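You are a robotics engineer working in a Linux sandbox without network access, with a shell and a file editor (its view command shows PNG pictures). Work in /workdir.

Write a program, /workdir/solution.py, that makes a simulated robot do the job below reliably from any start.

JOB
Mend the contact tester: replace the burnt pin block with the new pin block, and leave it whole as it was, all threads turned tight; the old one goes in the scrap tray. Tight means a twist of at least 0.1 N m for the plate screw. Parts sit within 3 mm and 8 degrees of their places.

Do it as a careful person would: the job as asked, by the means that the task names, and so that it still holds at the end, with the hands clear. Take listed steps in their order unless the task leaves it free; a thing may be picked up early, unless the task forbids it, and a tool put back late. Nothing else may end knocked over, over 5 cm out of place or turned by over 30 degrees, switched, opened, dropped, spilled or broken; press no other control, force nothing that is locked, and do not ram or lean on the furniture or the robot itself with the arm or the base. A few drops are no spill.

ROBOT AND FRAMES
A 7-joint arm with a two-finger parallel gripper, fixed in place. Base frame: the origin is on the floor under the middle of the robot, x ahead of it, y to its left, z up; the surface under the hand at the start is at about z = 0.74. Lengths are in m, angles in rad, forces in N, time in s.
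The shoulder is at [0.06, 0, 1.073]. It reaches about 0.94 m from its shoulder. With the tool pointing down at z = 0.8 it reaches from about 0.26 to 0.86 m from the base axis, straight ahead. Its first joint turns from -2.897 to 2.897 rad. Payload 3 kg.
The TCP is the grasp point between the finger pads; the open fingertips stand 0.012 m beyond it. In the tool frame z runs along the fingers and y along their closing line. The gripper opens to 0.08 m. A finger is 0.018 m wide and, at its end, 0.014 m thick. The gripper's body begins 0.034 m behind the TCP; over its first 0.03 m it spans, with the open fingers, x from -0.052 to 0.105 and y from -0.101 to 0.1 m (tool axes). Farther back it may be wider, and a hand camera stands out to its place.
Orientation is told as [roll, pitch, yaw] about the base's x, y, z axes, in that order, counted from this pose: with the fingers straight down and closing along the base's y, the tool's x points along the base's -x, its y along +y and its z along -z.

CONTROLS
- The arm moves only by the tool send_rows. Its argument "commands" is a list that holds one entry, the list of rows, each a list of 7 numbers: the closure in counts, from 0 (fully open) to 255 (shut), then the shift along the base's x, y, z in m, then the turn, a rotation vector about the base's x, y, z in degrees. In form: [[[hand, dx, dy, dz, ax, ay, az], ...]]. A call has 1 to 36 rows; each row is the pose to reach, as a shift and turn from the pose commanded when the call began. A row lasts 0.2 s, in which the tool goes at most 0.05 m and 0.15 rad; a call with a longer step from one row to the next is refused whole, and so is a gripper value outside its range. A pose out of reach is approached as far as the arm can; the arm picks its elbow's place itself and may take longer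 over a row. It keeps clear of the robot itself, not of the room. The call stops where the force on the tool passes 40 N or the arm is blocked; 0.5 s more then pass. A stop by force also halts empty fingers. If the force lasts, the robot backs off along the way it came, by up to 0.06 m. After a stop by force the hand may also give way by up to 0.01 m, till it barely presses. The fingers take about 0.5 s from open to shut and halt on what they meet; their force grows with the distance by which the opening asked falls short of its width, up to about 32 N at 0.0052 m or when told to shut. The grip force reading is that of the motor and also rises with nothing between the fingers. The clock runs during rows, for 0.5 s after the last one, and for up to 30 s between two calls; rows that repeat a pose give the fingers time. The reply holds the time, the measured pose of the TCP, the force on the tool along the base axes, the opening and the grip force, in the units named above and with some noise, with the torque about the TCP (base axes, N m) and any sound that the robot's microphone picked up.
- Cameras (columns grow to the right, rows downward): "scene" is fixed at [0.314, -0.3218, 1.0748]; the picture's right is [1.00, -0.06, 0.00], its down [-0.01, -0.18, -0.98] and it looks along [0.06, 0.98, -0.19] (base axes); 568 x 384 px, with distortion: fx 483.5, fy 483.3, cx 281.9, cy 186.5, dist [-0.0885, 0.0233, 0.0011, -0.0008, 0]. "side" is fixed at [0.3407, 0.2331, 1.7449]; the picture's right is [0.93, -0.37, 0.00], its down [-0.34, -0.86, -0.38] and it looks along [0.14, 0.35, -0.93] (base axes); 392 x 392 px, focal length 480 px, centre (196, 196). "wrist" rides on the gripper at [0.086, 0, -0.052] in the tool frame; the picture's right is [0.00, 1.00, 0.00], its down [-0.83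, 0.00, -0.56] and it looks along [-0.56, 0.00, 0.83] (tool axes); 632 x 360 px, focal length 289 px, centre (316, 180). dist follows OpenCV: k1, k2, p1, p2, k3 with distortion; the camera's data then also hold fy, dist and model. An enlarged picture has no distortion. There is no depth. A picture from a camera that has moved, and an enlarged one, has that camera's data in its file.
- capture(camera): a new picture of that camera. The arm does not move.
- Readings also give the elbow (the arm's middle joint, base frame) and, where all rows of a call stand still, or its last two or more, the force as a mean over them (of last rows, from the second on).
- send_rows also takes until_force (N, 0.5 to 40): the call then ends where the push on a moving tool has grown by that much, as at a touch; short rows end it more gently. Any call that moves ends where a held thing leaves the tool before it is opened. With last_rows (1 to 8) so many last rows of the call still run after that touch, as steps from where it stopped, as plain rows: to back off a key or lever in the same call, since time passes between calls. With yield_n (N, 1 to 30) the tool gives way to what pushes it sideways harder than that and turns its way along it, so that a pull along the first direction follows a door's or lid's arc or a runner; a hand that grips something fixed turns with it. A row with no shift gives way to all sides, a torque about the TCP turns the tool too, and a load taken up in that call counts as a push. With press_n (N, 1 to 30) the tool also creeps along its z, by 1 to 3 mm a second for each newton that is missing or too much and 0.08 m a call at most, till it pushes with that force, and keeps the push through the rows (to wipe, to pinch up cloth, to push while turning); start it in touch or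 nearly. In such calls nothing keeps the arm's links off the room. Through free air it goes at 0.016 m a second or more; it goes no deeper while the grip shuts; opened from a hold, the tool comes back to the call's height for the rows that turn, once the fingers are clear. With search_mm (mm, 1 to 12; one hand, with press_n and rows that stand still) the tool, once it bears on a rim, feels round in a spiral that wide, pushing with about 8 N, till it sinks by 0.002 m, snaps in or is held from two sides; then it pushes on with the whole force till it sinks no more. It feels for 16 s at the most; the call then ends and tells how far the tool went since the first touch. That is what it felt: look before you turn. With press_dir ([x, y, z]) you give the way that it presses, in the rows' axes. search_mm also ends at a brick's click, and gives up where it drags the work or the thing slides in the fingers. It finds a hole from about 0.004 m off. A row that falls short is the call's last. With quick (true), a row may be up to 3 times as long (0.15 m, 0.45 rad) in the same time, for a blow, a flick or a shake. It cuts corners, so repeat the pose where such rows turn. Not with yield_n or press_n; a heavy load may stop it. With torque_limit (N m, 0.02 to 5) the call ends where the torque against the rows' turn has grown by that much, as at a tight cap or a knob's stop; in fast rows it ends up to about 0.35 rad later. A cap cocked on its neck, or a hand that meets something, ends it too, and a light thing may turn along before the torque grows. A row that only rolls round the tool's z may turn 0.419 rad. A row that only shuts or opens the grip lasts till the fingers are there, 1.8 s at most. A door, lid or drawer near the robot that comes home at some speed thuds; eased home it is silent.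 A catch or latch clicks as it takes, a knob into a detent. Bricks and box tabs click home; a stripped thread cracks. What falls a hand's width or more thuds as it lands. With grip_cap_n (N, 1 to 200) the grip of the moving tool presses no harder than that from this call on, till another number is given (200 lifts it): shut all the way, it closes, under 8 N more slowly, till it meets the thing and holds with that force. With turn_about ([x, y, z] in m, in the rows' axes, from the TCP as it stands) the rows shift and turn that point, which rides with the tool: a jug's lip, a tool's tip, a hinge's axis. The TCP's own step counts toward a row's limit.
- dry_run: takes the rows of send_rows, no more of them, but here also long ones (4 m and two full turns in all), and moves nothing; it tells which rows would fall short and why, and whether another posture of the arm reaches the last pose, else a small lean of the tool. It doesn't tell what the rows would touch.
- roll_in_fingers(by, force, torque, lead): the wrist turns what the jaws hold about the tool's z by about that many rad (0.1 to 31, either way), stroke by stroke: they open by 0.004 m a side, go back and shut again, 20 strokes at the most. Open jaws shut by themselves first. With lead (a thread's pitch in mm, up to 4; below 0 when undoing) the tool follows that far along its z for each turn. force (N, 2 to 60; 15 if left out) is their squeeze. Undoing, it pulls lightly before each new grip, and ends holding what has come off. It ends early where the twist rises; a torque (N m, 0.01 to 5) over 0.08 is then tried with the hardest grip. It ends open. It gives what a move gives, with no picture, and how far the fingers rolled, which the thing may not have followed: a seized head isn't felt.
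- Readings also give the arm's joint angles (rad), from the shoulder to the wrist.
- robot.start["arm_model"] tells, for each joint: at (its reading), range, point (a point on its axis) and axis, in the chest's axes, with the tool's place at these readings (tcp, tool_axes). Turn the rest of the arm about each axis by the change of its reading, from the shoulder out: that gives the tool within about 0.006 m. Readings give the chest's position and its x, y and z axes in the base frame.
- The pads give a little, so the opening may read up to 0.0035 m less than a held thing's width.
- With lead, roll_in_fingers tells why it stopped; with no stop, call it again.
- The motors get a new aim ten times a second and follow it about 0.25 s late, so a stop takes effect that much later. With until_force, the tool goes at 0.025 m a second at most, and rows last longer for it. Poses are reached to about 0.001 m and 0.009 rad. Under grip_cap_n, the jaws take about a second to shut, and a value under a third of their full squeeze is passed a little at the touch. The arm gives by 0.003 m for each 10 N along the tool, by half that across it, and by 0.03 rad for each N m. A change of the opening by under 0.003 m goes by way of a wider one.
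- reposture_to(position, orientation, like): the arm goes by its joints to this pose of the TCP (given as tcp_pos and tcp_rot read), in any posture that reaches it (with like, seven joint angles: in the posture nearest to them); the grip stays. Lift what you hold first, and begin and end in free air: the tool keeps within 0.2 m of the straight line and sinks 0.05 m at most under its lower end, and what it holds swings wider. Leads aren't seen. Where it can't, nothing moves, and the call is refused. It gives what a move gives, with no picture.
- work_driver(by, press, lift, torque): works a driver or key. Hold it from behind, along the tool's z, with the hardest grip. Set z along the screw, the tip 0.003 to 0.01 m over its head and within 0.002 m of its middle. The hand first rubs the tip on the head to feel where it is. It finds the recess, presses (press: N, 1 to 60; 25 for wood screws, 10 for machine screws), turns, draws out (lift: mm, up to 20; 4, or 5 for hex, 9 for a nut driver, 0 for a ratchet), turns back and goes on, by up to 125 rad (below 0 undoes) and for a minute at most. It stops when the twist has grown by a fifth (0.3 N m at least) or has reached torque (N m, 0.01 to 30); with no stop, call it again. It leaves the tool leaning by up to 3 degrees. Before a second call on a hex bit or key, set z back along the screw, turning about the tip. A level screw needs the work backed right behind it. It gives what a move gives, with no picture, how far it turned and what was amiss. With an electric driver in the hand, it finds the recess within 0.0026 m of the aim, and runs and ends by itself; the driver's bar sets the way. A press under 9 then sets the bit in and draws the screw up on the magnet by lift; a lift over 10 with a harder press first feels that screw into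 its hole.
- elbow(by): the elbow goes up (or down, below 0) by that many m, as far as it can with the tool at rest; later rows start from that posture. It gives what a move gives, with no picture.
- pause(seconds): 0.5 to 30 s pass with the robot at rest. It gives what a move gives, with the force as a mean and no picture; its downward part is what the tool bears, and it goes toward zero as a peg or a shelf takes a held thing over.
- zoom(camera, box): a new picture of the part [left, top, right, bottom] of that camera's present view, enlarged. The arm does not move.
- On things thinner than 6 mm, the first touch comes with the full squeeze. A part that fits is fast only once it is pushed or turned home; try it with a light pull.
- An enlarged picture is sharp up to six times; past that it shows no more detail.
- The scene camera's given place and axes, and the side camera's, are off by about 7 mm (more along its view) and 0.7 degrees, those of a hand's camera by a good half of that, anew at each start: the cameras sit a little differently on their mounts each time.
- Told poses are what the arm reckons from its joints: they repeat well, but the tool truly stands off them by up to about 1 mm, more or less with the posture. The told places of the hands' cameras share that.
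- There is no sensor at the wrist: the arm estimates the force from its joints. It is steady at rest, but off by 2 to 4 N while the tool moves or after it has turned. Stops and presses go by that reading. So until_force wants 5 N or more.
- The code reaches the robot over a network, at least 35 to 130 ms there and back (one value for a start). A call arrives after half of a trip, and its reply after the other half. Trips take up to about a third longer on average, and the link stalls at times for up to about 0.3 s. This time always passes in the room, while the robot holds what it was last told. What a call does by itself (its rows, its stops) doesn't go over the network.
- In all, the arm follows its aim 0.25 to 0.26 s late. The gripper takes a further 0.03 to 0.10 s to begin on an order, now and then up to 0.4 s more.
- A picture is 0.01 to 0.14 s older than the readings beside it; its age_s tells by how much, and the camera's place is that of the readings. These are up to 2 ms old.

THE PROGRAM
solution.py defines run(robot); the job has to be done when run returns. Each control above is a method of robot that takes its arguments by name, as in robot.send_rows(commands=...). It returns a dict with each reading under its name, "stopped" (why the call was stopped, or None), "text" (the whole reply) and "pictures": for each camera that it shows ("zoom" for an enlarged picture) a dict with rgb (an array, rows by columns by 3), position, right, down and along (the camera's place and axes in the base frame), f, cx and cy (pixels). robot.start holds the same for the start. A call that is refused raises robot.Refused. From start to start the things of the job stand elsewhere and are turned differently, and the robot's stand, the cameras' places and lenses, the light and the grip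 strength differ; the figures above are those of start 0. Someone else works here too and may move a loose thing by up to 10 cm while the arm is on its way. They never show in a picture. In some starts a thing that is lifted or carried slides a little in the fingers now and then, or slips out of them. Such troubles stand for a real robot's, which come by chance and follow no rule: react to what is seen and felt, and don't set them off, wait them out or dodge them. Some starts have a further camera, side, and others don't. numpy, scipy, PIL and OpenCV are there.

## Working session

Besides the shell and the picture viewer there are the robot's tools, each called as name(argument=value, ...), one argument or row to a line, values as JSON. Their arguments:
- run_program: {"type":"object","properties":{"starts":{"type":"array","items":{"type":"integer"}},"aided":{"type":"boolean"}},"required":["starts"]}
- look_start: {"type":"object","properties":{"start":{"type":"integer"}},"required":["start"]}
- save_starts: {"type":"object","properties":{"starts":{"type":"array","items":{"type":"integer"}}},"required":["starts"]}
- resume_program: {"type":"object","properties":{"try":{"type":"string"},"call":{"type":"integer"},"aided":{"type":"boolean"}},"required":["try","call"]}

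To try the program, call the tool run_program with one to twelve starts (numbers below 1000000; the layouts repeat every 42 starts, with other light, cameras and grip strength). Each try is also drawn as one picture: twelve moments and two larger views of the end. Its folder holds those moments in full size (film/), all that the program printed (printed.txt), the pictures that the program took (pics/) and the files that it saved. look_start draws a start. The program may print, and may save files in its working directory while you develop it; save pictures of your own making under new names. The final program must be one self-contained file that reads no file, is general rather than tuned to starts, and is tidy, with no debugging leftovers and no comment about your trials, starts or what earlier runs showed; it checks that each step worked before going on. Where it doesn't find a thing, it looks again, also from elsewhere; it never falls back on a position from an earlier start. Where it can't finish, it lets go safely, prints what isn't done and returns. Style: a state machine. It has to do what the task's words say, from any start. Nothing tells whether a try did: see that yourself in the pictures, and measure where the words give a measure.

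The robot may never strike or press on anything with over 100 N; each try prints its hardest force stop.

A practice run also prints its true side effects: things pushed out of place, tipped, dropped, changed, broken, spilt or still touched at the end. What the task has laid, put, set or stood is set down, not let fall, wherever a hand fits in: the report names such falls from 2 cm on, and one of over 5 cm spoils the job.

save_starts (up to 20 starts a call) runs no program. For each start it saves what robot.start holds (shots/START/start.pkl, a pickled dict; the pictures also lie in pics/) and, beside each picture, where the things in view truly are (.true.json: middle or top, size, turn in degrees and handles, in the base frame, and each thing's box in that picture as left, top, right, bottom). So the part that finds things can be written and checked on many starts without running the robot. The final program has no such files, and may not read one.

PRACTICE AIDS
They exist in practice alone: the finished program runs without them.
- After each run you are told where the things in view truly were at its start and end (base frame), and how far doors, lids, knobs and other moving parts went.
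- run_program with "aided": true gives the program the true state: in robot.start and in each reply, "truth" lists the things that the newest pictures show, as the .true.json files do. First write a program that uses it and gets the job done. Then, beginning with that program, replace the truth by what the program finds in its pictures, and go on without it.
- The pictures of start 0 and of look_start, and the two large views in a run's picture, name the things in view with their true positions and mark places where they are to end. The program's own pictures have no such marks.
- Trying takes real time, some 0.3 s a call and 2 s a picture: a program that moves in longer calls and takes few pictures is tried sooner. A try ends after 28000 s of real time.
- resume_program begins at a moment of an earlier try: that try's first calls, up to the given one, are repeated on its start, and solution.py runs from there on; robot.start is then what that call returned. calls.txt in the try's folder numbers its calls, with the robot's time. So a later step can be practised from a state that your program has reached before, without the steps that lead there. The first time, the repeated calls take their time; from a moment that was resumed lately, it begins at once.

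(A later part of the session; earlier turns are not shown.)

```bash
cd /workdir; cat src/70_handler.py src/80_driver.py
```

```text
# ---------------------------------------------------------------- picking and placing

class Handler:
    """Takes things up and sets them down. Goals are (cost, pose) pairs; the cheapest is preferred."""

    def __init__(self, scene, arm, pilot, lookout):
        self.scene, self.arm, self.pilot, self.lookout = scene, arm, pilot, lookout
        self.width = None

    def take(self, thing, goals):
        """Picks a thing up in a way that suits one of the goals."""
        for _ in range(4):
            grasp, width, opening = self.pilot.choose_grasp(thing, goals)
            self.pilot.travel(raised(thing.pose @ grasp, HOVER), opening)
            if self.lookout.still_there(thing):
                self.close_on(thing, grasp, width, opening)
                self.lift(HOVER, level=tilt_of(thing.pose) < 25 * DEG)
                return
        raise Setback(f"the {thing.name} does not stay in one place")

    def close_on(self, thing, grasp, width, opening):
        arm, target = self.arm, thing.pose @ grasp
        self.pilot.travel(raised(target, HOVER), opening)
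        if not arm.feel(target) and arm.miss(target) > 2.5 * MM:
            raise Setback(f"the fingers met something on their way to the {thing.name}")
        arm.grip(width - 7 * MM)
        if not width - 4 * MM < arm.opening < width + 2 * MM:
            arm.grip(opening)
            raise Setback(f"the fingers did not close on the {thing.name}")
        error = inv(arm.pose) @ target
        arm.held, self.width = thing, width
        arm.hold = shift(error[0, 3], 0, error[2, 3]) @ turn(y=rotvec(error)[1]) @ inv(grasp)

    def lift(self, height, level=False):
        """Lifts the hand; on the way it can set the held thing level."""
        arm, top = self.arm, raised(self.arm.aim, height)
        if level:
            even = flat(*place_of(top @ arm.hold), yaw_of(arm.held.pose)) @ inv(arm.hold)
            top = even if in_reach(even) else top
        if not (arm.feel(between(arm.aim, top, [min(1, 3 * MM / height)])[0], 12) and arm.feel(top, 12, creep=0)):
            raise Setback("something holds the hand down")

    def bring(self, site, goals):
        """Carries the held thing to over one of the goals, which are given in the site's frame."""
        arm = self.arm
        for _ in range(4):
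            frame = np.eye(4) if site is None else site.pose
            _, index, opening = self.pilot.choose_goal(arm.held, inv(arm.hold), self.width,
                                                       [(cost, frame @ goal) for cost, goal in goals])
            if index is None:
                raise Setback(f"the hand cannot bring the {arm.held.name} to its place")
            self.pilot.travel(raised(frame @ goals[index][1] @ inv(arm.hold), HOVER))
            if site in (None, self.scene.base):
                return frame @ goals[index][1], opening
            if self.lookout.still_there(site):
                return site.pose @ goals[index][1], opening
        raise Setback(f"the {site.name} does not stay in one place")

    def lower(self, goal, depth):
        """Lowers the held thing to a goal; over the last depth it slides onto or into something."""
        arm = self.arm
        for x, y in [(0, 0), (1.5, 0), (-1.5, 0), (0, 1.5), (0, -1.5)]:
            self.lookout.check_hold()
            hand = goal @ inv(arm.hold)
            hand = shift(*apply(turn(z=hand_yaw(hand)), [x * MM, y * MM, 0])) @ hand
            above = raised(hand, depth + 4 * MM)
            self.pilot.travel(raised(hand, max(arm.pose[2, 3], above[2, 3]) - hand[2, 3]))
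            if arm.feel(above, creep=0):
                arm.settle(above)
                arm.feel(raised(hand, -1.5 * MM), 8, creep=depth + 8 * MM)
                if arm.held.pose[2, 3] - goal[2, 3] < (1.8 if depth else 3) * MM:
                    return
            self.lift(max(above[2, 3] - arm.pose[2, 3], 0) + 6 * MM)
        raise Setback(f"the {arm.held.name} does not go down to its place")

    def let_go(self, opening):
        self.arm.held = None
        self.arm.grip(opening)
        self.lift(HOVER)

    def move(self, thing, site, goals, depth=0.0):
        """Moves a thing to one of the goals. Tells whether it is then seen to lie there."""
        self.lookout.know(site, thing)
        if self.arm.held is not thing:
            self.take(thing, [(cost, goal if site is None else site.pose @ goal) for cost, goal in goals])
        goal, opening = self.bring(site, goals)
        self.lower(goal, depth)
        self.let_go(opening)
        thing.pose = goal
        return self.lookout.still_there(thing) and (not depth or norm(place_of(thing.pose) - place_of(goal)) < 2.5 * MM)

    def park(self, thing):
        """Moves a thing to a free place on the table. Tells whether it is then seen to lie there."""
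        self.lookout.know(thing)
        return self.move(thing, None, self.lookout.free_spots(thing))

    def unload(self):
        """Sets the held thing down on whatever is under it."""
        arm = self.arm
        arm.feel(raised(arm.pose, TABLE - arm.held.box(0)[:, 2].min()), 8, creep=0.1)
        self.let_go(self.width + 8 * MM)


# ---------------------------------------------------------------- the electric driver

class Screwdriver:
    """Works the electric driver, which runs while it is pressed down.

    A bar through its nose sets the way it turns: with the red end pushed in it undoes, with the
    green end pushed in it drives in. The green end points along the driver's x.
    """

    TOUCH, RUN = 5, 12
    TIGHT = 0.2
    RECESS = 2.6 * MM
    DEPTH = (RACK_TOP - RACK_FLOOR) * MM

    def __init__(self, scene, arm, eye, pilot, lookout, handler):
        self.scene, self.arm, self.eye = scene, arm, eye
        self.pilot, self.lookout, self.handler = pilot, lookout, handler
        self.thing = scene.driver
        self.bar_out = self.first_yaw = None

    def upright(self, yaw):
        return flat(*apply(self.scene.rack.pose, (0, 0, RACK_FLOOR * MM)), yaw)

    def outward(self):
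        """The yaw, square to the rack, at which the red end faces the robot."""
        rack = self.scene.rack.pose
        return bearing_of(place_of(rack)) + wrap(yaw_of(rack) - bearing_of(place_of(rack)), np.pi / 2)

    def locate(self):
        """Measures how the driver stands in its rack, and which end of its bar stands out."""
        scene, thing, views = self.scene, self.thing, []
        for yaw in (30 * DEG, -30 * DEG):
            self.lookout.face(apply(thing.pose, (0, 0, 0.125)), self.outward() + yaw, 58 * DEG, 0.25)
            views.append(self.eye.wide())
        rack = best_of(scene.refind(view, scene.rack, scene.rack.pose) for view in views)
        if rack.support < SURE:
            raise Setback("the driver rack is not where it was")
        scene.rack.pose = fit(views, RACK, rack.pose, ON_TABLE, scene.bodies(scene.rack))
        pivot = shift(*apply(scene.rack.pose, (0, 0, 0.04)))
        freedom = slack(1.5, 1.5, 0.3, 2, 2, 4)
        poses = [pivot @ turn(*lean) @ inv(pivot) @ self.upright(yaw_of(thing.pose))
                 for lean in grid(5 * DEG, 5 * DEG, DEG)]
        for yaws in ([0], spread(45 * DEG, 5 * DEG)):
            found = scene.best_fit(views[-1], thing, [pose @ turn(z=yaw) for pose, yaw in product(poses, yaws)],
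                                   np.zeros((1, 3)), 3 * MM, freedom, pivot)
            if found.support > SURE + 0.15:
                break
        if found.support < SURE:
            thing.lose()
            raise Setback("the electric driver is not in its rack")
        thing.pose = fit(views, DRIVER, found.pose, freedom, scene.bodies(thing), pivot, (12, 8, 5, 3, 2))
        self.read_bar(views)
        if self.first_yaw is None:
            self.first_yaw = yaw_of(thing.pose)

    def read_bar(self, views):
        thing = self.thing
        away = thing.pose @ turn(z=np.pi / 2 * round(wrap(self.outward() - yaw_of(thing.pose)) / (np.pi / 2)))
        self.bar_out = None
        if abs(wrap(yaw_of(away) - self.outward())) > 15 * DEG:
            return
        inner, outer = (np.median([chroma(view.rgb[view.index(view.project(apply(away, (-x * MM, y * MM, BAR_Z * MM))))])
                                   for view, y in product(views, (-1, 0, 1))], axis=0)[0] - self.eye.tint[0]
                        for x in (BAR_IN - 1, BAR_OUT - 1))
        if -0.35 < inner < 0.6:
            thing.pose = away @ turn(z=np.pi / 2)
        else:
            near, far = ("red", "green") if inner > 0 else ("green", "red")
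            thing.pose = away if near == "red" else away @ turn(z=np.pi)
            self.bar_out = near if outer / inner > 0.65 else far

    def in_rack(self, yaw):
        """Goals in the rack; the nearer to the yaw, the cheaper."""
        return [(8 * abs(short), self.upright(yaw + short)) for short in sorted(spread(np.pi, 7.5 * DEG), key=abs)]

    def grip(self, goals):
        grasp, width, opening = self.pilot.choose_grasp(self.thing, goals)
        self.handler.close_on(self.thing, grasp, width, opening + 10 * MM)

    def choose(self, goals):
        index = self.pilot.choose_goal(self.thing, inv(self.arm.hold), self.handler.width, goals)[1]
        if index is None:
            raise Setback("the hand cannot bring the electric driver to its place")
        return goals[index][1]

    def set_down(self, yaw):
        """With the shaft in the rack, turns the driver toward a yaw as far as it can and lets go."""
        arm, goal = self.arm, self.choose(self.in_rack(yaw))
        for pose in (self.upright(yaw_of(self.thing.pose)), goal):
            if not arm.feel(raised(pose, 6 * MM) @ inv(arm.hold), 12, creep=0):
                raise Setback("the electric driver catches in its rack")
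        arm.feel(raised(goal, 0.5 * MM) @ inv(arm.hold), 8, creep=7 * MM)
        arm.send([raised(arm.pose, MM)] * 2)
        self.handler.let_go(WIDEST)

    def turn_to(self, yaw):
        """Turns the driver in its rack, in as many strokes as the arm's reach calls for."""
        self.put_back(yaw)
        for _ in range(8):
            self.locate()
            if abs(wrap(yaw_of(self.thing.pose) - yaw)) < 9 * DEG:
                return
            self.grip(self.in_rack(yaw))
            self.set_down(yaw)
        raise Setback("the electric driver does not stay turned in its rack")

    def push_in(self, colour):
        """Pushes one end of the bar in with the shut fingers."""
        for reach in (31, 29, 29, None):
            self.turn_to(self.outward() + (colour == "green") * np.pi)
            if self.bar_out not in (colour, None):
                return
            if reach is None:
                raise Setback(f"the {colour} end of the driver's bar does not go in")
            yaw = yaw_of(self.thing.pose) + (colour == "green") * np.pi
            frame = self.upright(yaw)
            _, y, z = apply(inv(frame) @ self.thing.pose, (0, 0, (BAR_Z - 1) * MM))
            away, near, home = (frame @ hand_pose((-x * MM, y, z), 0, 55 * DEG) for x in (75, 56, reach))
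            self.pilot.travel(away, 0.0)
            self.arm.settle(near)
            self.arm.feel(home, 8, creep=12 * MM)
            self.arm.follow([away], 0.05)

    def over_screw(self, side):
        """Goals with the tip on the head of a tight screw."""
        head = apply(self.scene.base.pose, (side * POST_X * MM, 0, (SCREW_Z + SCREW_HEAD) * MM))
        return [(0.0, flat(*head, yaw)) for yaw in self.outward() + spread(np.pi, 15 * DEG)]

    def take(self, colour):
        """Takes the driver out of its rack, with that end of its bar pushed in."""
        if self.arm.held is not self.thing:
            self.push_in(colour)
            self.grip([(0.0, raised(self.thing.pose, 0.02))])
        if self.in_hole():
            start = raised(self.upright(yaw_of(self.thing.pose)), 6 * MM)
            if not self.arm.feel(start @ inv(self.arm.hold), 12):
                raise Setback("the electric driver catches in its rack")
            self.handler.lift(self.DEPTH + 8 * MM)

    def in_hole(self):
        tip = apply(inv(self.scene.rack.pose), place_of(self.thing.pose))
        return norm(tip[:2]) < 10 * MM and tip[2] < (RACK_TOP - 10) * MM and tilt_of(self.thing.pose) < 12 * DEG

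    def put_back(self, yaw):
        """Stands the driver in its rack, wherever it is now."""
        arm, thing = self.arm, self.thing
        self.lookout.know(thing)
        if not self.in_hole():
            goals = [(0.0, raised(goal, 0.02)) for _, goal in self.in_rack(yaw)]
            if arm.held is not thing:
                self.handler.take(thing, goals)
            goal = self.choose(goals)
            self.pilot.travel(raised(goal, HOVER) @ inv(arm.hold))
            self.handler.lower(raised(goal, self.DEPTH - 0.035), 0.015)
        if arm.held is thing:
            self.set_down(yaw)

    def engage(self, side, lift, attempt):
        """Sets the bit on a screw; later attempts try round the first. Gives the tight head's top."""
        arm = self.arm
        x, y = [(0, 0), (2, 0), (-2, 0), (0, 1.5), (0, -1.5), (4, 0), (-4, 0)][attempt % 7]
        goal = self.choose(self.over_screw(side)) @ shift(x * MM, y * MM)
        self.pilot.travel(raised(goal, 0.025) @ inv(arm.hold))
        self.lookout.check_hold()
        arm.settle(raised(goal, (SCREW_TRAVEL + 4) * MM) @ inv(arm.hold))
        arm.feel(raised(goal, lift + MM) @ inv(arm.hold), 8, creep=10 * MM)
        arm.press(self.TOUCH, 6)
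        return goal

    def tip_height(self, goal):
        """How far the screw's head stands up, if the bit is in its recess."""
        return self.thing.pose[2, 3] - goal[2, 3] + self.RECESS

    def undo(self, side, lift, attempt):
        arm, goal = self.arm, self.engage(side, lift, attempt)
        heights = [self.tip_height(goal)]
        while len(heights) < 12 and (len(heights) < 3 or abs(heights[-1] - heights[-2]) > 0.15 * MM):
            arm.press(self.RUN, 5)
            heights.append(self.tip_height(goal))
        self.handler.lift(6 * MM)
        arm.follow([drawn_in(raised(arm.pose, 2 * MM), 12 * MM)], 0.02)
        self.handler.lift(15 * MM)
        if heights[-1] < (SCREW_TRAVEL - 2) * MM:
            raise Setback("the screw did not come up")

    def drive(self, start):
        """Runs the driver for 4 s, turning along a little to feel the twist. Tells whether it ran freely."""
        aim, tip = self.arm.aim, place_of(self.thing.pose)
        start, yaw = raised(start, aim[2, 3] - start[2, 3]), yaw_of(aim @ inv(start))
        return self.arm.send([swung(start, tip, yaw - 0.1 * DEG * row) for row in range(1, 21)],
                             press_n=self.RUN, press_dir=[0, 0, -1], torque_limit=self.TIGHT)

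    def tighten(self, side, lift, attempt):
        """Drives a screw in till it has stalled three times running, with the twist of a tight screw."""
        arm, goal = self.arm, self.engage(side, lift, attempt)
        start, height, stalls = arm.aim, self.tip_height(goal), []
        for _ in range(9):
            stalls = [] if self.drive(start) else [*stalls, arm.stopped]
            before, height = height, self.tip_height(goal)
            if len(stalls) == 3 or not stalls and before - height < MM:
                break
        self.handler.lift(25 * MM)
        if height > 2.5 * MM:
            raise Setback("the screw did not go down")
        if len(stalls) < 3 or not any("torque" in reason for reason in stalls):
            raise Setback("the screw did not come tight")



class Rake:
    """Uses the held driver's tip to push a part that the fingers cannot get at."""

    def __init__(self, scene, arm, pilot, lookout, handler):
        self.scene, self.arm, self.pilot, self.lookout, self.handler = scene, arm, pilot, lookout, handler

    def ways_out(self, part, frame):
        """Shifts and turns, in a frame at the part, after which it could be taken; short ones first."""
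        places = grid(0.1, 0.1, np.clip(part.shape.radius / 4, 9 * MM, 20 * MM))
        yaws = spread(0 if part.shape.holes.size else 40 * DEG, 10 * DEG)
        for way, yaw in sorted(product(places, yaws), key=lambda way: np.abs(way[0]).sum() + 0.06 * abs(way[1])):
            pose = frame @ flat(*way, yaw) @ inv(frame) @ part.pose
            if way.any() and self.scene.gaps(part, pose).min() > 8 * MM and self.pilot.can_take(part, pose, PLAYS[1]):
                yield way, yaw

    def strokes(self, part):
        """Pushes toward open ground, each as the tip's start, its travel and the part's pose after it."""
        middle, size = part.middle(), part.shape.radius
        level = next(axis for axis in part.pose[:3, :3].T if abs(axis[2]) < 0.6)
        frame = flat(*middle[:2], part.box(0)[:, 2].min() + 4 * MM, np.arctan2(level[1], level[0]))
        half = np.abs(apply(inv(frame), part.box(0))).max(0)
        holes = [apply(part.pose, (*hole, part.core[2])) for hole in sorted(part.shape.holes, key=norm)
                 if abs(part.pose[2, 2]) > 0.6]
        for way, yaw in self.ways_out(part, frame):
            for leg in sorted(np.diag(np.clip(way, -0.7 * size, 0.7 * size))[way != 0], key=norm, reverse=True):
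                travel = frame[:3, :3] @ leg
                poses = [shift(*travel * share) @ part.pose for share in (0.3, 0.6, 1)]
                if all(self.scene.gaps(part, pose).min() > 0 for pose in poses):
                    aside = np.cross(unit(leg), [0, 0, size * np.clip(0.5 * yaw, -0.25, 0.25)])
                    for start in [apply(frame, aside - unit(leg) * (half + 7 * MM)), *holes]:
                        yield start, travel + 4 * MM * unit(travel), swung(poses[-1], middle + travel, yaw / 2)

    def hand_for(self, part, tip, travel):
        """A hand pose from which the tip can make a stroke, if there is one."""
        for lean, yaw in product(np.arange(0, 35, 10) * DEG, spread(np.pi, 30 * DEG)):
            hand = flat(*tip, bearing_of(tip)) @ turn(y=-lean) @ turn(z=yaw) @ inv(self.arm.hold)
            poses = [raised(shift(*travel * share) @ hand, height) for share, height in product((0, 0.5, 1), (0, HOVER))]
            if all(in_reach(pose, 10 * MM) and self.pilot.leeway(pose, self.arm.opening, part) > MM for pose in poses):
                return hand
        return None

    def push(self, part):
        arm = self.arm
        for tip, travel, outcome in self.strokes(part):
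            hand = self.hand_for(part, tip, travel)
            if hand is not None:
                self.pilot.travel(raised(hand, HOVER))
                arm.feel(hand, 8, creep=25 * MM)
                part.pose = outcome
                arm.feel(shift(*travel) @ arm.aim, 10, creep=20 * MM)
                self.handler.lift(HOVER)
                if not self.lookout.measure(part, outcome):
                    part.lose()
                return
        raise Setback(f"there is no way to get at the {part.name}")
```

```bash
cd /workdir; cat src/90_job.py; cat dev/wrap.py; cat L M
```

```text
# ---------------------------------------------------------------- the job

class State(Enum):
    """The job's states in their order, then the detours. Each is run by Job's method of that name."""

    FIND_TESTER = "find the tester"
    MAP_TABLE = "find the tools and the tray"
    CALIBRATE = "measure the tester closely"
    FIND_NEW_BLOCK = "find the new pin block"
    UNDO_SCREWS = "undo the plate screws"
    STOW_DRIVER = "stand the driver in its rack"
    CHECK_LOOSE = "see that the screws are loose"
    SET_TO_DRIVE = "set the driver to drive in"
    TAKE_APART = "take off the nest plate, the spacers and the keeper plate"
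    SCRAP_BURNT_BLOCK = "put the burnt pin block in the scrap tray"
    PUT_TOGETHER = "fit the new pin block, the keeper plate, the spacers and the nest plate"
    TIGHTEN_SCREWS = "tighten the plate screws"
    RETURN_DRIVER = "put the driver back as it stood"
    INSPECT = "inspect the work"
    DONE = "done"
    RAKE_PART = "push a part out into the open"
    TURN_PART = "set a part down the right way"


class Job:
    """The state machine. A state gives the next one; after a setback it is entered again."""

    TRIES, MOST_STEPS = 6, 70
    SIDES = (1, -1)

    def __init__(self, robot):
        self.robot = robot
        self.scene = scene = Scene()
        self.arm = arm = Arm(robot)
        self.eye = Eye(robot, arm)
        self.pilot = Pilot(scene, arm)
        self.lookout = Lookout(scene, arm, self.eye, self.pilot)
        self.handler = Handler(scene, arm, self.pilot, self.lookout)
        self.driver = Screwdriver(scene, arm, self.eye, self.pilot, self.lookout, self.handler)
        self.rake = Rake(scene, arm, self.pilot, self.lookout, self.handler)
        self.views = []
        self.stage, self.awkward, self.setbacks = State.FIND_TESTER, None, 0
        self.tight_heads, self.lifts = {}, dict.fromkeys(self.SIDES, 0.0)
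        self.to_undo, self.to_tighten = list(self.SIDES), list(self.SIDES)
        self.to_remove = [scene.nest, *scene.spacers, scene.keeper]
        self.to_fit = [scene.fresh, scene.keeper, *scene.spacers, scene.nest]

    def run(self):
        state = self.stage
        for _ in range(self.MOST_STEPS):
            state = self.step(state)
            if state is State.DONE:
                print("The contact tester is mended.")
                return
            if self.setbacks == self.TRIES:
                break
        self.give_up()

    def step(self, state):
        if state not in (State.RAKE_PART, State.TURN_PART):
            self.stage = state
        try:
            if self.setbacks:
                self.back_off()
            state, self.setbacks = getattr(self, state.name.lower())(), 0
        except (Setback, self.robot.Refused) as trouble:
            print(f"Trying to {state.value}: {trouble}.")
            self.setbacks += 1
            if isinstance(trouble, Awkward) and trouble.thing is not self.scene.driver:
                self.awkward = trouble.thing
                return State.TURN_PART if state is self.stage and self.is_handy() else State.RAKE_PART
        return state

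    def is_handy(self):
        return self.pilot.can_take(self.awkward, self.awkward.pose, PLAYS[2])

    def back_off(self):
        if self.pilot.leeway(self.arm.pose, self.arm.opening) < 3 * MM:
            self.arm.feel(raised(self.arm.pose, HOVER), 12, creep=0)

    def give_up(self):
        """Lets go as safely as it can, and tells what is left undone."""
        def put_away():
            if self.arm.held is self.scene.driver:
                self.driver.put_back(self.driver.first_yaw)
            else:
                self.handler.park(self.arm.held)

        for way in (self.back_off, put_away, self.handler.unload):
            if self.arm.held or way == self.back_off:
                with suppress(Setback, self.robot.Refused):
                    way()
        states = list(State)
        left = states[states.index(self.stage):states.index(State.DONE)]
        print("Not done:", "; ".join(state.value for state in left) + ".")

    def measure_lifts(self):
        self.lifts = {side: self.lookout.screw_lift(side) - self.tight_heads[side] for side in self.SIDES}

    def is_scrapped(self):
        x, y, z = np.abs(apply(inv(self.scene.tray.pose), self.scene.burnt.middle())) / MM
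        return x < 35 and y < 28 and z < 24

    def align(self, view, reaches):
        """Fits the tester and the camera's mount to all the pictures so far."""
        self.views.append(view)
        self.scene.set_tester(fit(self.views, WHOLE_TESTER, self.scene.base.pose, slack(20, 20, 3, 0, 0, 5),
                                  reaches=reaches, mount=slack(5, 5, 5, 0.6, 0.6, 0.6)))
        self.eye.mount = inv(view.told) @ view.pose

    # The states

    def find_tester(self):
        tester = Thing("tester", WHOLE_TESTER, "blue", core=(0, 0, SCREW_Z))
        for bearing in np.array([45, 0, 90, -45, -90]) * DEG + self.setbacks * 8 * DEG:
            place = SHOULDER + [0.45 * np.cos(bearing), 0.45 * np.sin(bearing), 0.11]
            self.lookout.go(camera_pose(place, bearing, 28 * DEG), WIDEST)
            view = self.eye.wide()
            found = best_of(self.scene.find(view, tester, slack(10, 10, 8, 0, 0, 6)))
            if found.support > SURE:
                self.scene.set_tester(found.pose)
                self.views = [view]
                return State.MAP_TABLE
        raise Setback("the tester is not to be seen")

    def map_table(self):
        scene = self.scene
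        front = self.lookout.overview(*FRONT)
        self.align(front, (12, 8, 5, 3, 2))
        bare = front.project(apply(scene.bench, grid(0.1, 0.3, 0.02) - [0.2, 0, 0]))
        self.eye.tint = chroma(np.median(front.rgb[front.index(bare)], axis=0))
        for place in OVERVIEWS:
            view = self.lookout.overview(*place)
            self.align(view, (12, 8, 5, 3, 2))
            if scene.rack.pose is None:
                scene.rack.pose = best_of(scene.find(view, Thing("rack", FULL_RACK, "red", core=(0, 0, 172)))).pose
            if scene.rack.pose is not None:
                scene.driver.pose = self.driver.upright(self.driver.outward())
                for thing in (scene.tray, scene.leaflet, scene.stand):
                    if thing.pose is None:
                        thing.pose = best_of(scene.find(view, thing)).pose
                if scene.leaflet.pose is not None:
                    break
        if scene.rack.pose is None:
            raise Setback("the electric driver is not to be seen")
        return State.CALIBRATE

    def calibrate(self):
        scene = self.scene
        for yaw, pitch, distance in [(0, 59, 0.19), (-50, 34, 0.18), (0, 34, 0.16), (90, 15, 0.18), (125, 34, 0.19)]:
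            middle = apply(scene.base.pose, (0, 0, POST_TOP * MM))
            self.lookout.face(middle, yaw_of(scene.bench) + yaw * DEG, pitch * DEG, distance)
            self.align(self.eye.close(scene.nest.box(10 * MM)), (24, 16, 10, 6, 3, 2))
        if np.median([view.support(WHOLE_TESTER, scene.base.pose, ()) for view in self.views]) < SURE:
            raise Setback("the pictures of the tester do not agree")
        self.tight_heads = {side: self.lookout.screw_lift(side) for side in self.SIDES}
        return State.FIND_NEW_BLOCK

    def find_new_block(self):
        scene = self.scene
        view = self.lookout.overview(*BACK)
        for thing in (scene.rack, scene.leaflet, scene.stand):
            found = NO_FIT if thing.pose is None else scene.refind(view, thing, thing.pose)
            if found.support > LIKELY:
                thing.pose = found.pose
        scene.driver.pose = self.driver.upright(self.driver.outward())
        self.lookout.still_there(scene.tray)
        self.lookout.search(scene.fresh)
        return State.UNDO_SCREWS

    def undo_screws(self):
        side = self.to_undo[0]
        self.driver.take("red")
        self.driver.undo(side, self.lifts[side], self.setbacks)
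        self.to_undo.pop(0)
        return State.UNDO_SCREWS if self.to_undo else State.STOW_DRIVER

    def stow_driver(self):
        self.driver.put_back(self.driver.outward() + np.pi)
        return State.CHECK_LOOSE

    def check_loose(self):
        self.measure_lifts()
        self.to_undo = [side for side in self.SIDES if self.lifts[side] < (SCREW_TRAVEL - 1.2) * MM]
        return State.UNDO_SCREWS if self.to_undo else State.SET_TO_DRIVE

    def set_to_drive(self):
        self.driver.push_in("green")
        return State.TAKE_APART

    def take_apart(self):
        part = self.to_remove[0]
        if not self.handler.park(part):
            raise Setback(f"the {part.name} is not where it was set down")
        self.to_remove.pop(0)
        return State.TAKE_APART if self.to_remove else State.SCRAP_BURNT_BLOCK

    def scrap_burnt_block(self):
        burnt, tray = self.scene.burnt, self.scene.tray
        goals = [(3 * tilt_of(rest), flat(0, 0, TRAY_FLOOR * MM, yaw * DEG) @ rest)
                 for rest, yaw in product(burnt.rests, range(0, 360, 30))]
        try:
            self.handler.move(burnt, tray, goals)
        except Awkward:
            if not self.is_scrapped():
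                raise
        if not self.is_scrapped():
            raise Setback("the burnt pin block is not in the tray")
        return State.PUT_TOGETHER if self.to_fit else State.INSPECT

    def put_together(self):
        scene, part = self.scene, self.to_fit[0]
        seat = scene.seats[part]
        ways_up = [seat, part.reversals(seat)[0]] if part in scene.spacers else [seat]
        goals = [(0.0, way @ turn(z=yaw)) for way in ways_up
                 for yaw in np.arange(0, 359 * DEG, max(part.period, 45 * DEG))]
        depth = 6 * MM if part is scene.fresh else (POST_TOP + 6 * (part is scene.nest)) * MM - seat[2, 3]
        if not self.handler.move(part, scene.base, goals, depth):
            raise Setback(f"the {part.name} does not sit in its place")
        self.to_fit.pop(0)
        return State.PUT_TOGETHER if self.to_fit else State.TIGHTEN_SCREWS

    def tighten_screws(self):
        side = self.to_tighten[0]
        self.driver.take("green")
        self.driver.tighten(side, self.lifts[side], self.setbacks)
        self.to_tighten.pop(0)
        return State.TIGHTEN_SCREWS if self.to_tighten else State.RETURN_DRIVER

    def return_driver(self):
        self.driver.turn_to(self.driver.first_yaw)
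        return State.INSPECT

    def inspect(self):
        scene = self.scene
        self.measure_lifts()
        self.to_tighten = [side for side in self.SIDES if self.lifts[side] > 0.8 * MM]
        if self.to_tighten:
            return State.TIGHTEN_SCREWS
        self.lookout.know(scene.tray)
        self.lookout.face(scene.tray.middle(), yaw_of(scene.bench), 15 * DEG, 0.25)
        for thing in (scene.tray, scene.burnt):
            self.lookout.still_there(thing)
        if not self.is_scrapped():
            return State.SCRAP_BURNT_BLOCK
        self.lookout.overview(*FRONT)
        return State.DONE

    def rake_part(self):
        self.lookout.know(self.awkward)
        if self.arm.held is self.scene.driver and self.is_handy():
            self.driver.put_back(self.driver.outward() + np.pi)
            return self.stage
        self.driver.take("green")
        self.rake.push(self.awkward)
        return State.RAKE_PART

    def turn_part(self):
        self.handler.park(self.awkward)
        return self.stage


def run(robot):
    Job(robot).run()


# ======== dev wrapper
import time, pickle, traceback, os
np.set_printoptions(precision=1, suppress=True, linewidth=250)
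_L = open('log.txt', 'w'); _J = [None]; _N = [0]; _T = [0]; _C = [0]; _TR = [None]
def _log(*a): print('%6.1f' % _T[0], *a, file=_L, flush=True)
def _rel(p):
    b = _J[0].scene.base.pose if _J[0] else None
    return p if b is None else inv(b) @ p
def _p(p):
    if p is None: return 'None'
    q = _rel(p); y = yaw_of(q); return '%s y%.1f l%s' % (place_of(q) / MM, y / DEG, rotvec(q @ turn(z=-y))[:2] / DEG)
def _wrap(cls, name):
    def deco(f):
        old = getattr(cls, name); setattr(cls, name, lambda s, *a, **k: f(old, s, *a, **k))
    return deco
@_wrap(Arm, 'read')
def _(old, s, r):
    old(s, r); _T[0] = r['time_s']
    _log('   ', _p(s.pose @ DOWN), 'F', s.force, 'T%.2f o%.1f' % (s.twist, s.opening / MM), r.get('heard') or '', (s.stopped or '')[:150])
@_wrap(Arm, 'send')
def _(old, s, poses, **k):
    _log('  >', _p(poses[-1] @ DOWN), len(poses), k or '', 'gap%.0f' % (s.gap / MM))
    if _T[0] > LIMIT: raise SystemError('too long')
    return old(s, poses, **k)
class _R:
    def __init__(s, r): s.r = r
    def __getattr__(s, n): return getattr(s.r, n)
    def capture(s, **k): r = s.r.capture(**k); _TR[0] = r.get('truth'); return r
    def zoom(s, **k): r = s.r.zoom(**k); _TR[0] = r.get('truth'); return r
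@_wrap(Eye, 'develop')
def _(old, s, pic):
    v = old(s, pic); _N[0] += 1; v.n = _N[0]; sc = _J[0].scene
    pickle.dump(dict(picture=pic, mount=s.mount, tint=s.tint, opening=s.arm.opening, truth=_TR[0], hold=s.arm.hold, held=s.arm.held and s.arm.held.name,
                     poses={t.name: t.pose for t in sc.things}), open('v%03d.pkl' % v.n, 'wb'))
    _log('PIC', v.n, 'f%.0f' % v.focal, 'bias', (place_of(s.arm.pose) - place_of(s.arm.told)) / MM); return v
@_wrap(Scene, 'best_fit')
def _(old, s, v, th, *a, **k):
    f = old(s, v, th, *a, **k); _log('FIT', v.n, th.name, '%.2f' % f.support, _p(f.pose)); return f
@_wrap(Lookout, 'check_hold')
def _(old, s, *a):
    h = s.arm.hold; r = old(s, *a); d = s.arm.hold @ inv(h)
    _log('HOLD', s.arm.held.name, place_of(d) / MM, rotvec(d) / DEG, 'origin', (place_of(s.arm.hold) - place_of(h)) / MM); return r
def _trace(cls, name, show=lambda s, r: r):
    @_wrap(cls, name)
    def _(old, s, *a, **k):
        t = time.process_time(); r = old(s, *a, **k); _log(name.upper(), show(s, r), 'cpu%.1f' % (time.process_time() - t)); return r
_trace(Lookout, 'screw_lift')
_trace(Screwdriver, 'locate', lambda s, r: (_p(s.thing.pose), s.bar_out, _p(s.scene.rack.pose)))
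_trace(Screwdriver, 'tip_height', lambda s, r: ('%.2f' % (r / MM), _p(s.thing.pose), s.arm.twist))
_trace(Pilot, 'choose_grasp', lambda s, r: (place_of(r[0]) / MM, yaw_of(r[0] @ DOWN) // DEG, tilt_of(r[0] @ DOWN) // DEG, r[1:]))
_trace(Handler, 'lower', lambda s, r: (s.arm.held.name, _p(s.arm.held.pose)))
for _s in set(State) - {State.DONE}: _trace(Job, _s.name.lower(), lambda s, r: '=> STATE ' + r.name)
_si = Setback.__init__
def _init(s, *a): _log('SETBACK', *a); _si(s, *a)
Setback.__init__ = _init
LIMIT = 2500
def run(robot):
    t = time.time(); _J[0] = j = Job(_R(robot))
    try: j.run()
    except Exception: print(traceback.format_exc()[-900:])
    print('sim %.0f real %.0f cpu %.0f pics %d' % (_T[0], time.time() - t, time.process_time(), _N[0]))
_trace(Hunt, 'run', lambda s, r: ('HUNT %.2f' % r.support, _p(r.pose)))
_trace(Scene, 'right_way_round', lambda s, r: ('%.2f' % r.support, _p(r.pose)))
#!/bin/bash
# L 017_4 [pattern] : event lines of a run's log
grep -E '^ *[0-9.]+ [A-Z]' /workdir/runs/${1/_/_start}/log.txt | grep -v PIC | grep -E "${2:-.}" | sed -E 's/ +/ /g; s/np.float64//g; s/ cpu0.*//' | cut -c1-150
#!/bin/bash
# M 017_4 t0 t1 : all lines in a time range
awk -v a=$2 -v b=$3 '$1>=a && $1<=b' /workdir/runs/${1/_/_start}/log.txt | grep -E "${4:-.}" | sed -E 's/ +/ /g; s/np.float64//g; s/ cpu0.*//; s/stopped in row ([0-9]+): the force on the tool changed.*/TOUCH\1/; s/until_force/uf/' | cut -c1-150
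```

```bash
cd /workdir; cat dev/tw.py; python dev/tw.py 023_16 | cut -c1-170 | head -120
```

```text
import re,sys
for s in sys.argv[1:]:
    L=open('/workdir/runs/%s/log.txt'%s.replace('_','_start')).read().split('\n')
    i0=[i for i,l in enumerate(L) if 'STATE TAKE_APART' in l][0]
    for i in range(i0,len(L)-1):
        if 'press_n' in L[i]:
            m=re.match(r'\s*([\d.]+)\s+\[(.*?)\] (y\S+).*F \[(.*?)\] T([-\d.]+) o([\d.]+)(.*)',L[i+1])
            print(s,'dt%.1f'%(float(m[1])-float(L[i].split()[0])),re.sub(' +',' ',m[2]),m[3],'F',re.sub(' +',' ',m[4]),'T',m[5],m[7].strip()[:48])
        if re.search('HOLD elec|SCREW_LIFT|TIP_H|SETBACK',L[i]): print('   ',re.sub(' +',' ',L[i])[:100])
     404.5 SETBACK the keeper plate is no longer in the fingers
     405.7 SETBACK the hand did not arrive (stopped in row 3: the held thing left the tool; the commande
     728.1 HOLD electric driver [ 0.7 0.2 -0.9] [ 0.2 -0.4 -0. ] origin [-0.7 -0.4 -0.3]
023_16 dt1.7  71.3 1.2 294.8 y105.0 F  0.1 -0.9 3.7 T 0.04 
     733.6 TIP_HEIGHT ('6.46', '[71.8 1.1 95.9] y-75.1 l[ 0.2 -0.1]', 0.04) cpu0.0
023_16 dt4.6  71.7 1. 290.6 y103.1 F -1.7 -1.2 6.7 T 0.02 
     738.2 TIP_HEIGHT ('2.26', '[71.9 1.2 91.7] y-76.9 l[ 0.3 -0. ]', 0.02) cpu0.0
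023_16 dt2.6  71.2 1.5 288.  y103.2 F -1.5 0.8 -2.8 T 0.02 stopped in row 9: the torque grew by the amount 
     740.8 TIP_HEIGHT ('-0.33', '[71.7 2. 89.1] y-76.9 l[ 0.4 -0.1]', 0.02) cpu0.0
023_16 dt1.7  71. 1. 287.7 y103.2 F -1.9 0.3 0.1 T 0.18 stopped in row 6: the torque grew by the amount 
     742.5 TIP_HEIGHT ('-0.61', '[71.2 4.1 88.8] y-76.9 l[ 1.2 -0. ]', 0.18) cpu0.0
023_16 dt0.9  71.1 2.8 287.9 y103.3 F  0.7 -1.2 0.1 T 0.03 stopped in row 3: the torque grew by the amount 
     743.4 TIP_HEIGHT ('-0.43', '[71.3 4. 89. ] y-76.7 l[ 0.6 -0.1]', 0.03) cpu0.0
     750.9 HOLD electric driver [-0.1 -0. -0.6] [ 0. 0.8 -0. ] origin [ 2.6 -0.2 -1.8]
023_16 dt1.8 -72.5 1.5 294.4 y120.1 F  4.3 -0.4 -1.1 T 0.18 
     756.5 TIP_HEIGHT ('6.62', '[-71.2 1.9 96. ] y-60.0 l[ 0.4 -0.3]', 0.18) cpu0.0
023_16 dt4.5 -71.9 1.3 286.1 y118.5 F  2.9 -2.7 10.8 T 0.12 
     761.0 TIP_HEIGHT ('-1.67', '[-69.6 1.7 87.7] y-61.7 l[ 0.4 -0.5]', 0.12) cpu0.0
023_16 dt4.5 -72.7 1.5 286.4 y116.9 F  0.7 -1.7 -1.6 T 0.02 stopped in row 20: the torque grew by the amount
     765.5 TIP_HEIGHT ('-1.36', '[-69.7 2.7 88. ] y-63.4 l[ 0.6 -0.7]', 0.02) cpu0.0
023_16 dt1.8 -71.5 2.5 286.3 y116.3 F  1.2 -1.2 -0.4 T 0.07 stopped in row 6: the torque grew by the amount 
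     767.3 TIP_HEIGHT ('-1.47', '[-69.8 3.2 87.9] y-63.9 l[ 0.5 -0.4]', 0.07) cpu0.0
023_16 dt5.0 -72.4 1.6 286.3 y114.6 F  1.7 -0.9 9.9 T 0.14 
     772.3 TIP_HEIGHT ('-1.45', '[-69.8 3.8 87.9] y-65.7 l[ 0.9 -0.7]', 0.14) cpu0.0
     775.6 SETBACK the screw did not come tight
     776.8 HOLD electric driver [ 0. 0. -0.1] [-0. 0.4 0. ] origin [ 1.4 0.1 -0.8]
023_16 dt1.8 -70.9 -1. 286.8 y120.2 F  1.3 -3.6 0.5 T 0.00 
     783.4 TIP_HEIGHT ('-0.89', '[-68. -1.7 88.5] y-59.9 l[ 0.1 -0.7]', 0.0) cpu0.0
023_16 dt4.9 -71.2 -0.6 286.1 y118.4 F 1. 3.4 4.  T -0.09 
     788.3 TIP_HEIGHT ('-1.61', '[-70.2 0.6 87.8] y-61.7 l[ 0.6 -0.2]', -0.09) cpu0.0
     791.6 SETBACK the screw did not come tight
     792.8 HOLD electric driver [0. 0. 0.] [-0.1 0.7 0. ] origin [ 2.1 0.2 -1. ]
023_16 dt1.8 -73.4 2.5 291.5 y120.1 F -0.2 -0.6 -0.5 T 0.11 
     798.4 TIP_HEIGHT ('3.88', '[-71.8 0.7 93.3] y-59.9 l[-0.2 -0.3]', 0.11) cpu0.0
023_16 dt4.5 -73. 2.9 286.1 y118.4 F 0.7 0.7 6.7 T -0.06 
     802.9 TIP_HEIGHT ('-1.54', '[-73.1 3.3 87.9] y-61.6 l[0.4 0.1]', -0.06) cpu0.0
023_16 dt1.0 -73. 3.2 286.2 y118.0 F -1. 0.4 -0.5 T -0.02 stopped in row 2: the torque grew by the amount 
     803.9 TIP_HEIGHT ('-1.44', '[-73. 3.6 88. ] y-62.0 l[0.4 0.1]', -0.02) cpu0.0
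023_16 dt5.7 -74.9 2.6 286.7 y116.4 F  0.5 -0.7 6.7 T 0.12 
     809.6 TIP_HEIGHT ('-0.93', '[-72.9 2.5 88.5] y-63.7 l[ 0.3 -0.5]', 0.12) cpu0.0
     813.1 SETBACK the screw did not come tight
     814.3 HOLD electric driver [-0.1 0. -0.1] [-0.1 -0.2 0. ] origin [-0.6 0.3 0.1]
023_16 dt1.8 -70.6 2.2 286.2 y120.4 F -0.3 -1. 1.1 T -0.06 
     821.0 TIP_HEIGHT ('-1.32', '[-70. 2.7 88.1] y-59.7 l[ 0.4 -0. ]', -0.06) cpu0.0
023_16 dt5.8 -70.4 2.4 286.  y118.5 F -1.4 -3.3 11.3 T 0.02 
     826.8 TIP_HEIGHT ('-1.52', '[-70.3 3.1 87.9] y-61.6 l[0.5 0.1]', 0.02) cpu0.0
     827.9 SETBACK something holds the hand down
     832.6 HOLD electric driver [-0. -0. -0.1] [ 0. 0.2 -0. ] origin [ 0.6 -0.1 -0.4]
023_16 dt1.7 -72.8 0.4 286.6 y120.3 F  1.9 -2. -0.5 T 0.20 
     838.1 TIP_HEIGHT ('-0.85', '[-69. -0.5 88.6] y-59.9 l[ 0. -1.]', 0.2) cpu0.0
023_16 dt4.6 -75.6 1. 286.1 y118.5 F 0.6 1.8 7.5 T 0.11 
     842.7 TIP_HEIGHT ('-1.39', '[-75.2 1.3 88. ] y-61.5 l[0.4 0. ]', 0.11) cpu0.0
     846.2 SETBACK the screw did not come tight
     847.4 HOLD electric driver [-0.1 0. -0. ] [-0. 0.9 0. ] origin [ 2.7 0.1 -1.4]
023_16 dt1.8 -70.4 -1.9 288.9 y120.0 F  0.5 -0.3 -3.4 T -0.04 
     852.9 TIP_HEIGHT ('1.49', '[-69.7 -3.5 90.9] y-60.0 l[-0.2 -0.1]', -0.04) cpu0.0
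023_16 dt4.5 -69.7 -2.1 286.7 y118.3 F -2.1 -5.6 15.1 T -0.01 
     857.4 TIP_HEIGHT ('-0.72', '[-69. -2.3 88.7] y-61.8 l[ 0.2 -0.1]', -0.01) cpu0.0
023_16 dt1.1 -70. -2.4 286.8 y118.3 F  1.3 -2.4 -0.2 T -0.08 stopped in row 2: the torque grew by the amount 
     858.5 TIP_HEIGHT ('-0.61', '[-69.5 -3.2 88.8] y-61.8 l[ 0.1 -0. ]', -0.08) cpu0.0
023_16 dt5.4 -70.5 -1.9 286.7 y116.6 F -0.4 -0.2 4.7 T -0.17 
     863.9 TIP_HEIGHT ('-0.72', '[-69.8 -1.9 88.7] y-63.4 l[ 0.3 -0.1]', -0.17) cpu0.0
     864.8 SETBACK something holds the hand down
     872.3 HOLD electric driver [ 0. -0. 0.] [-0. 0.1 0. ] origin [ 0.5 0. -0.2]
```

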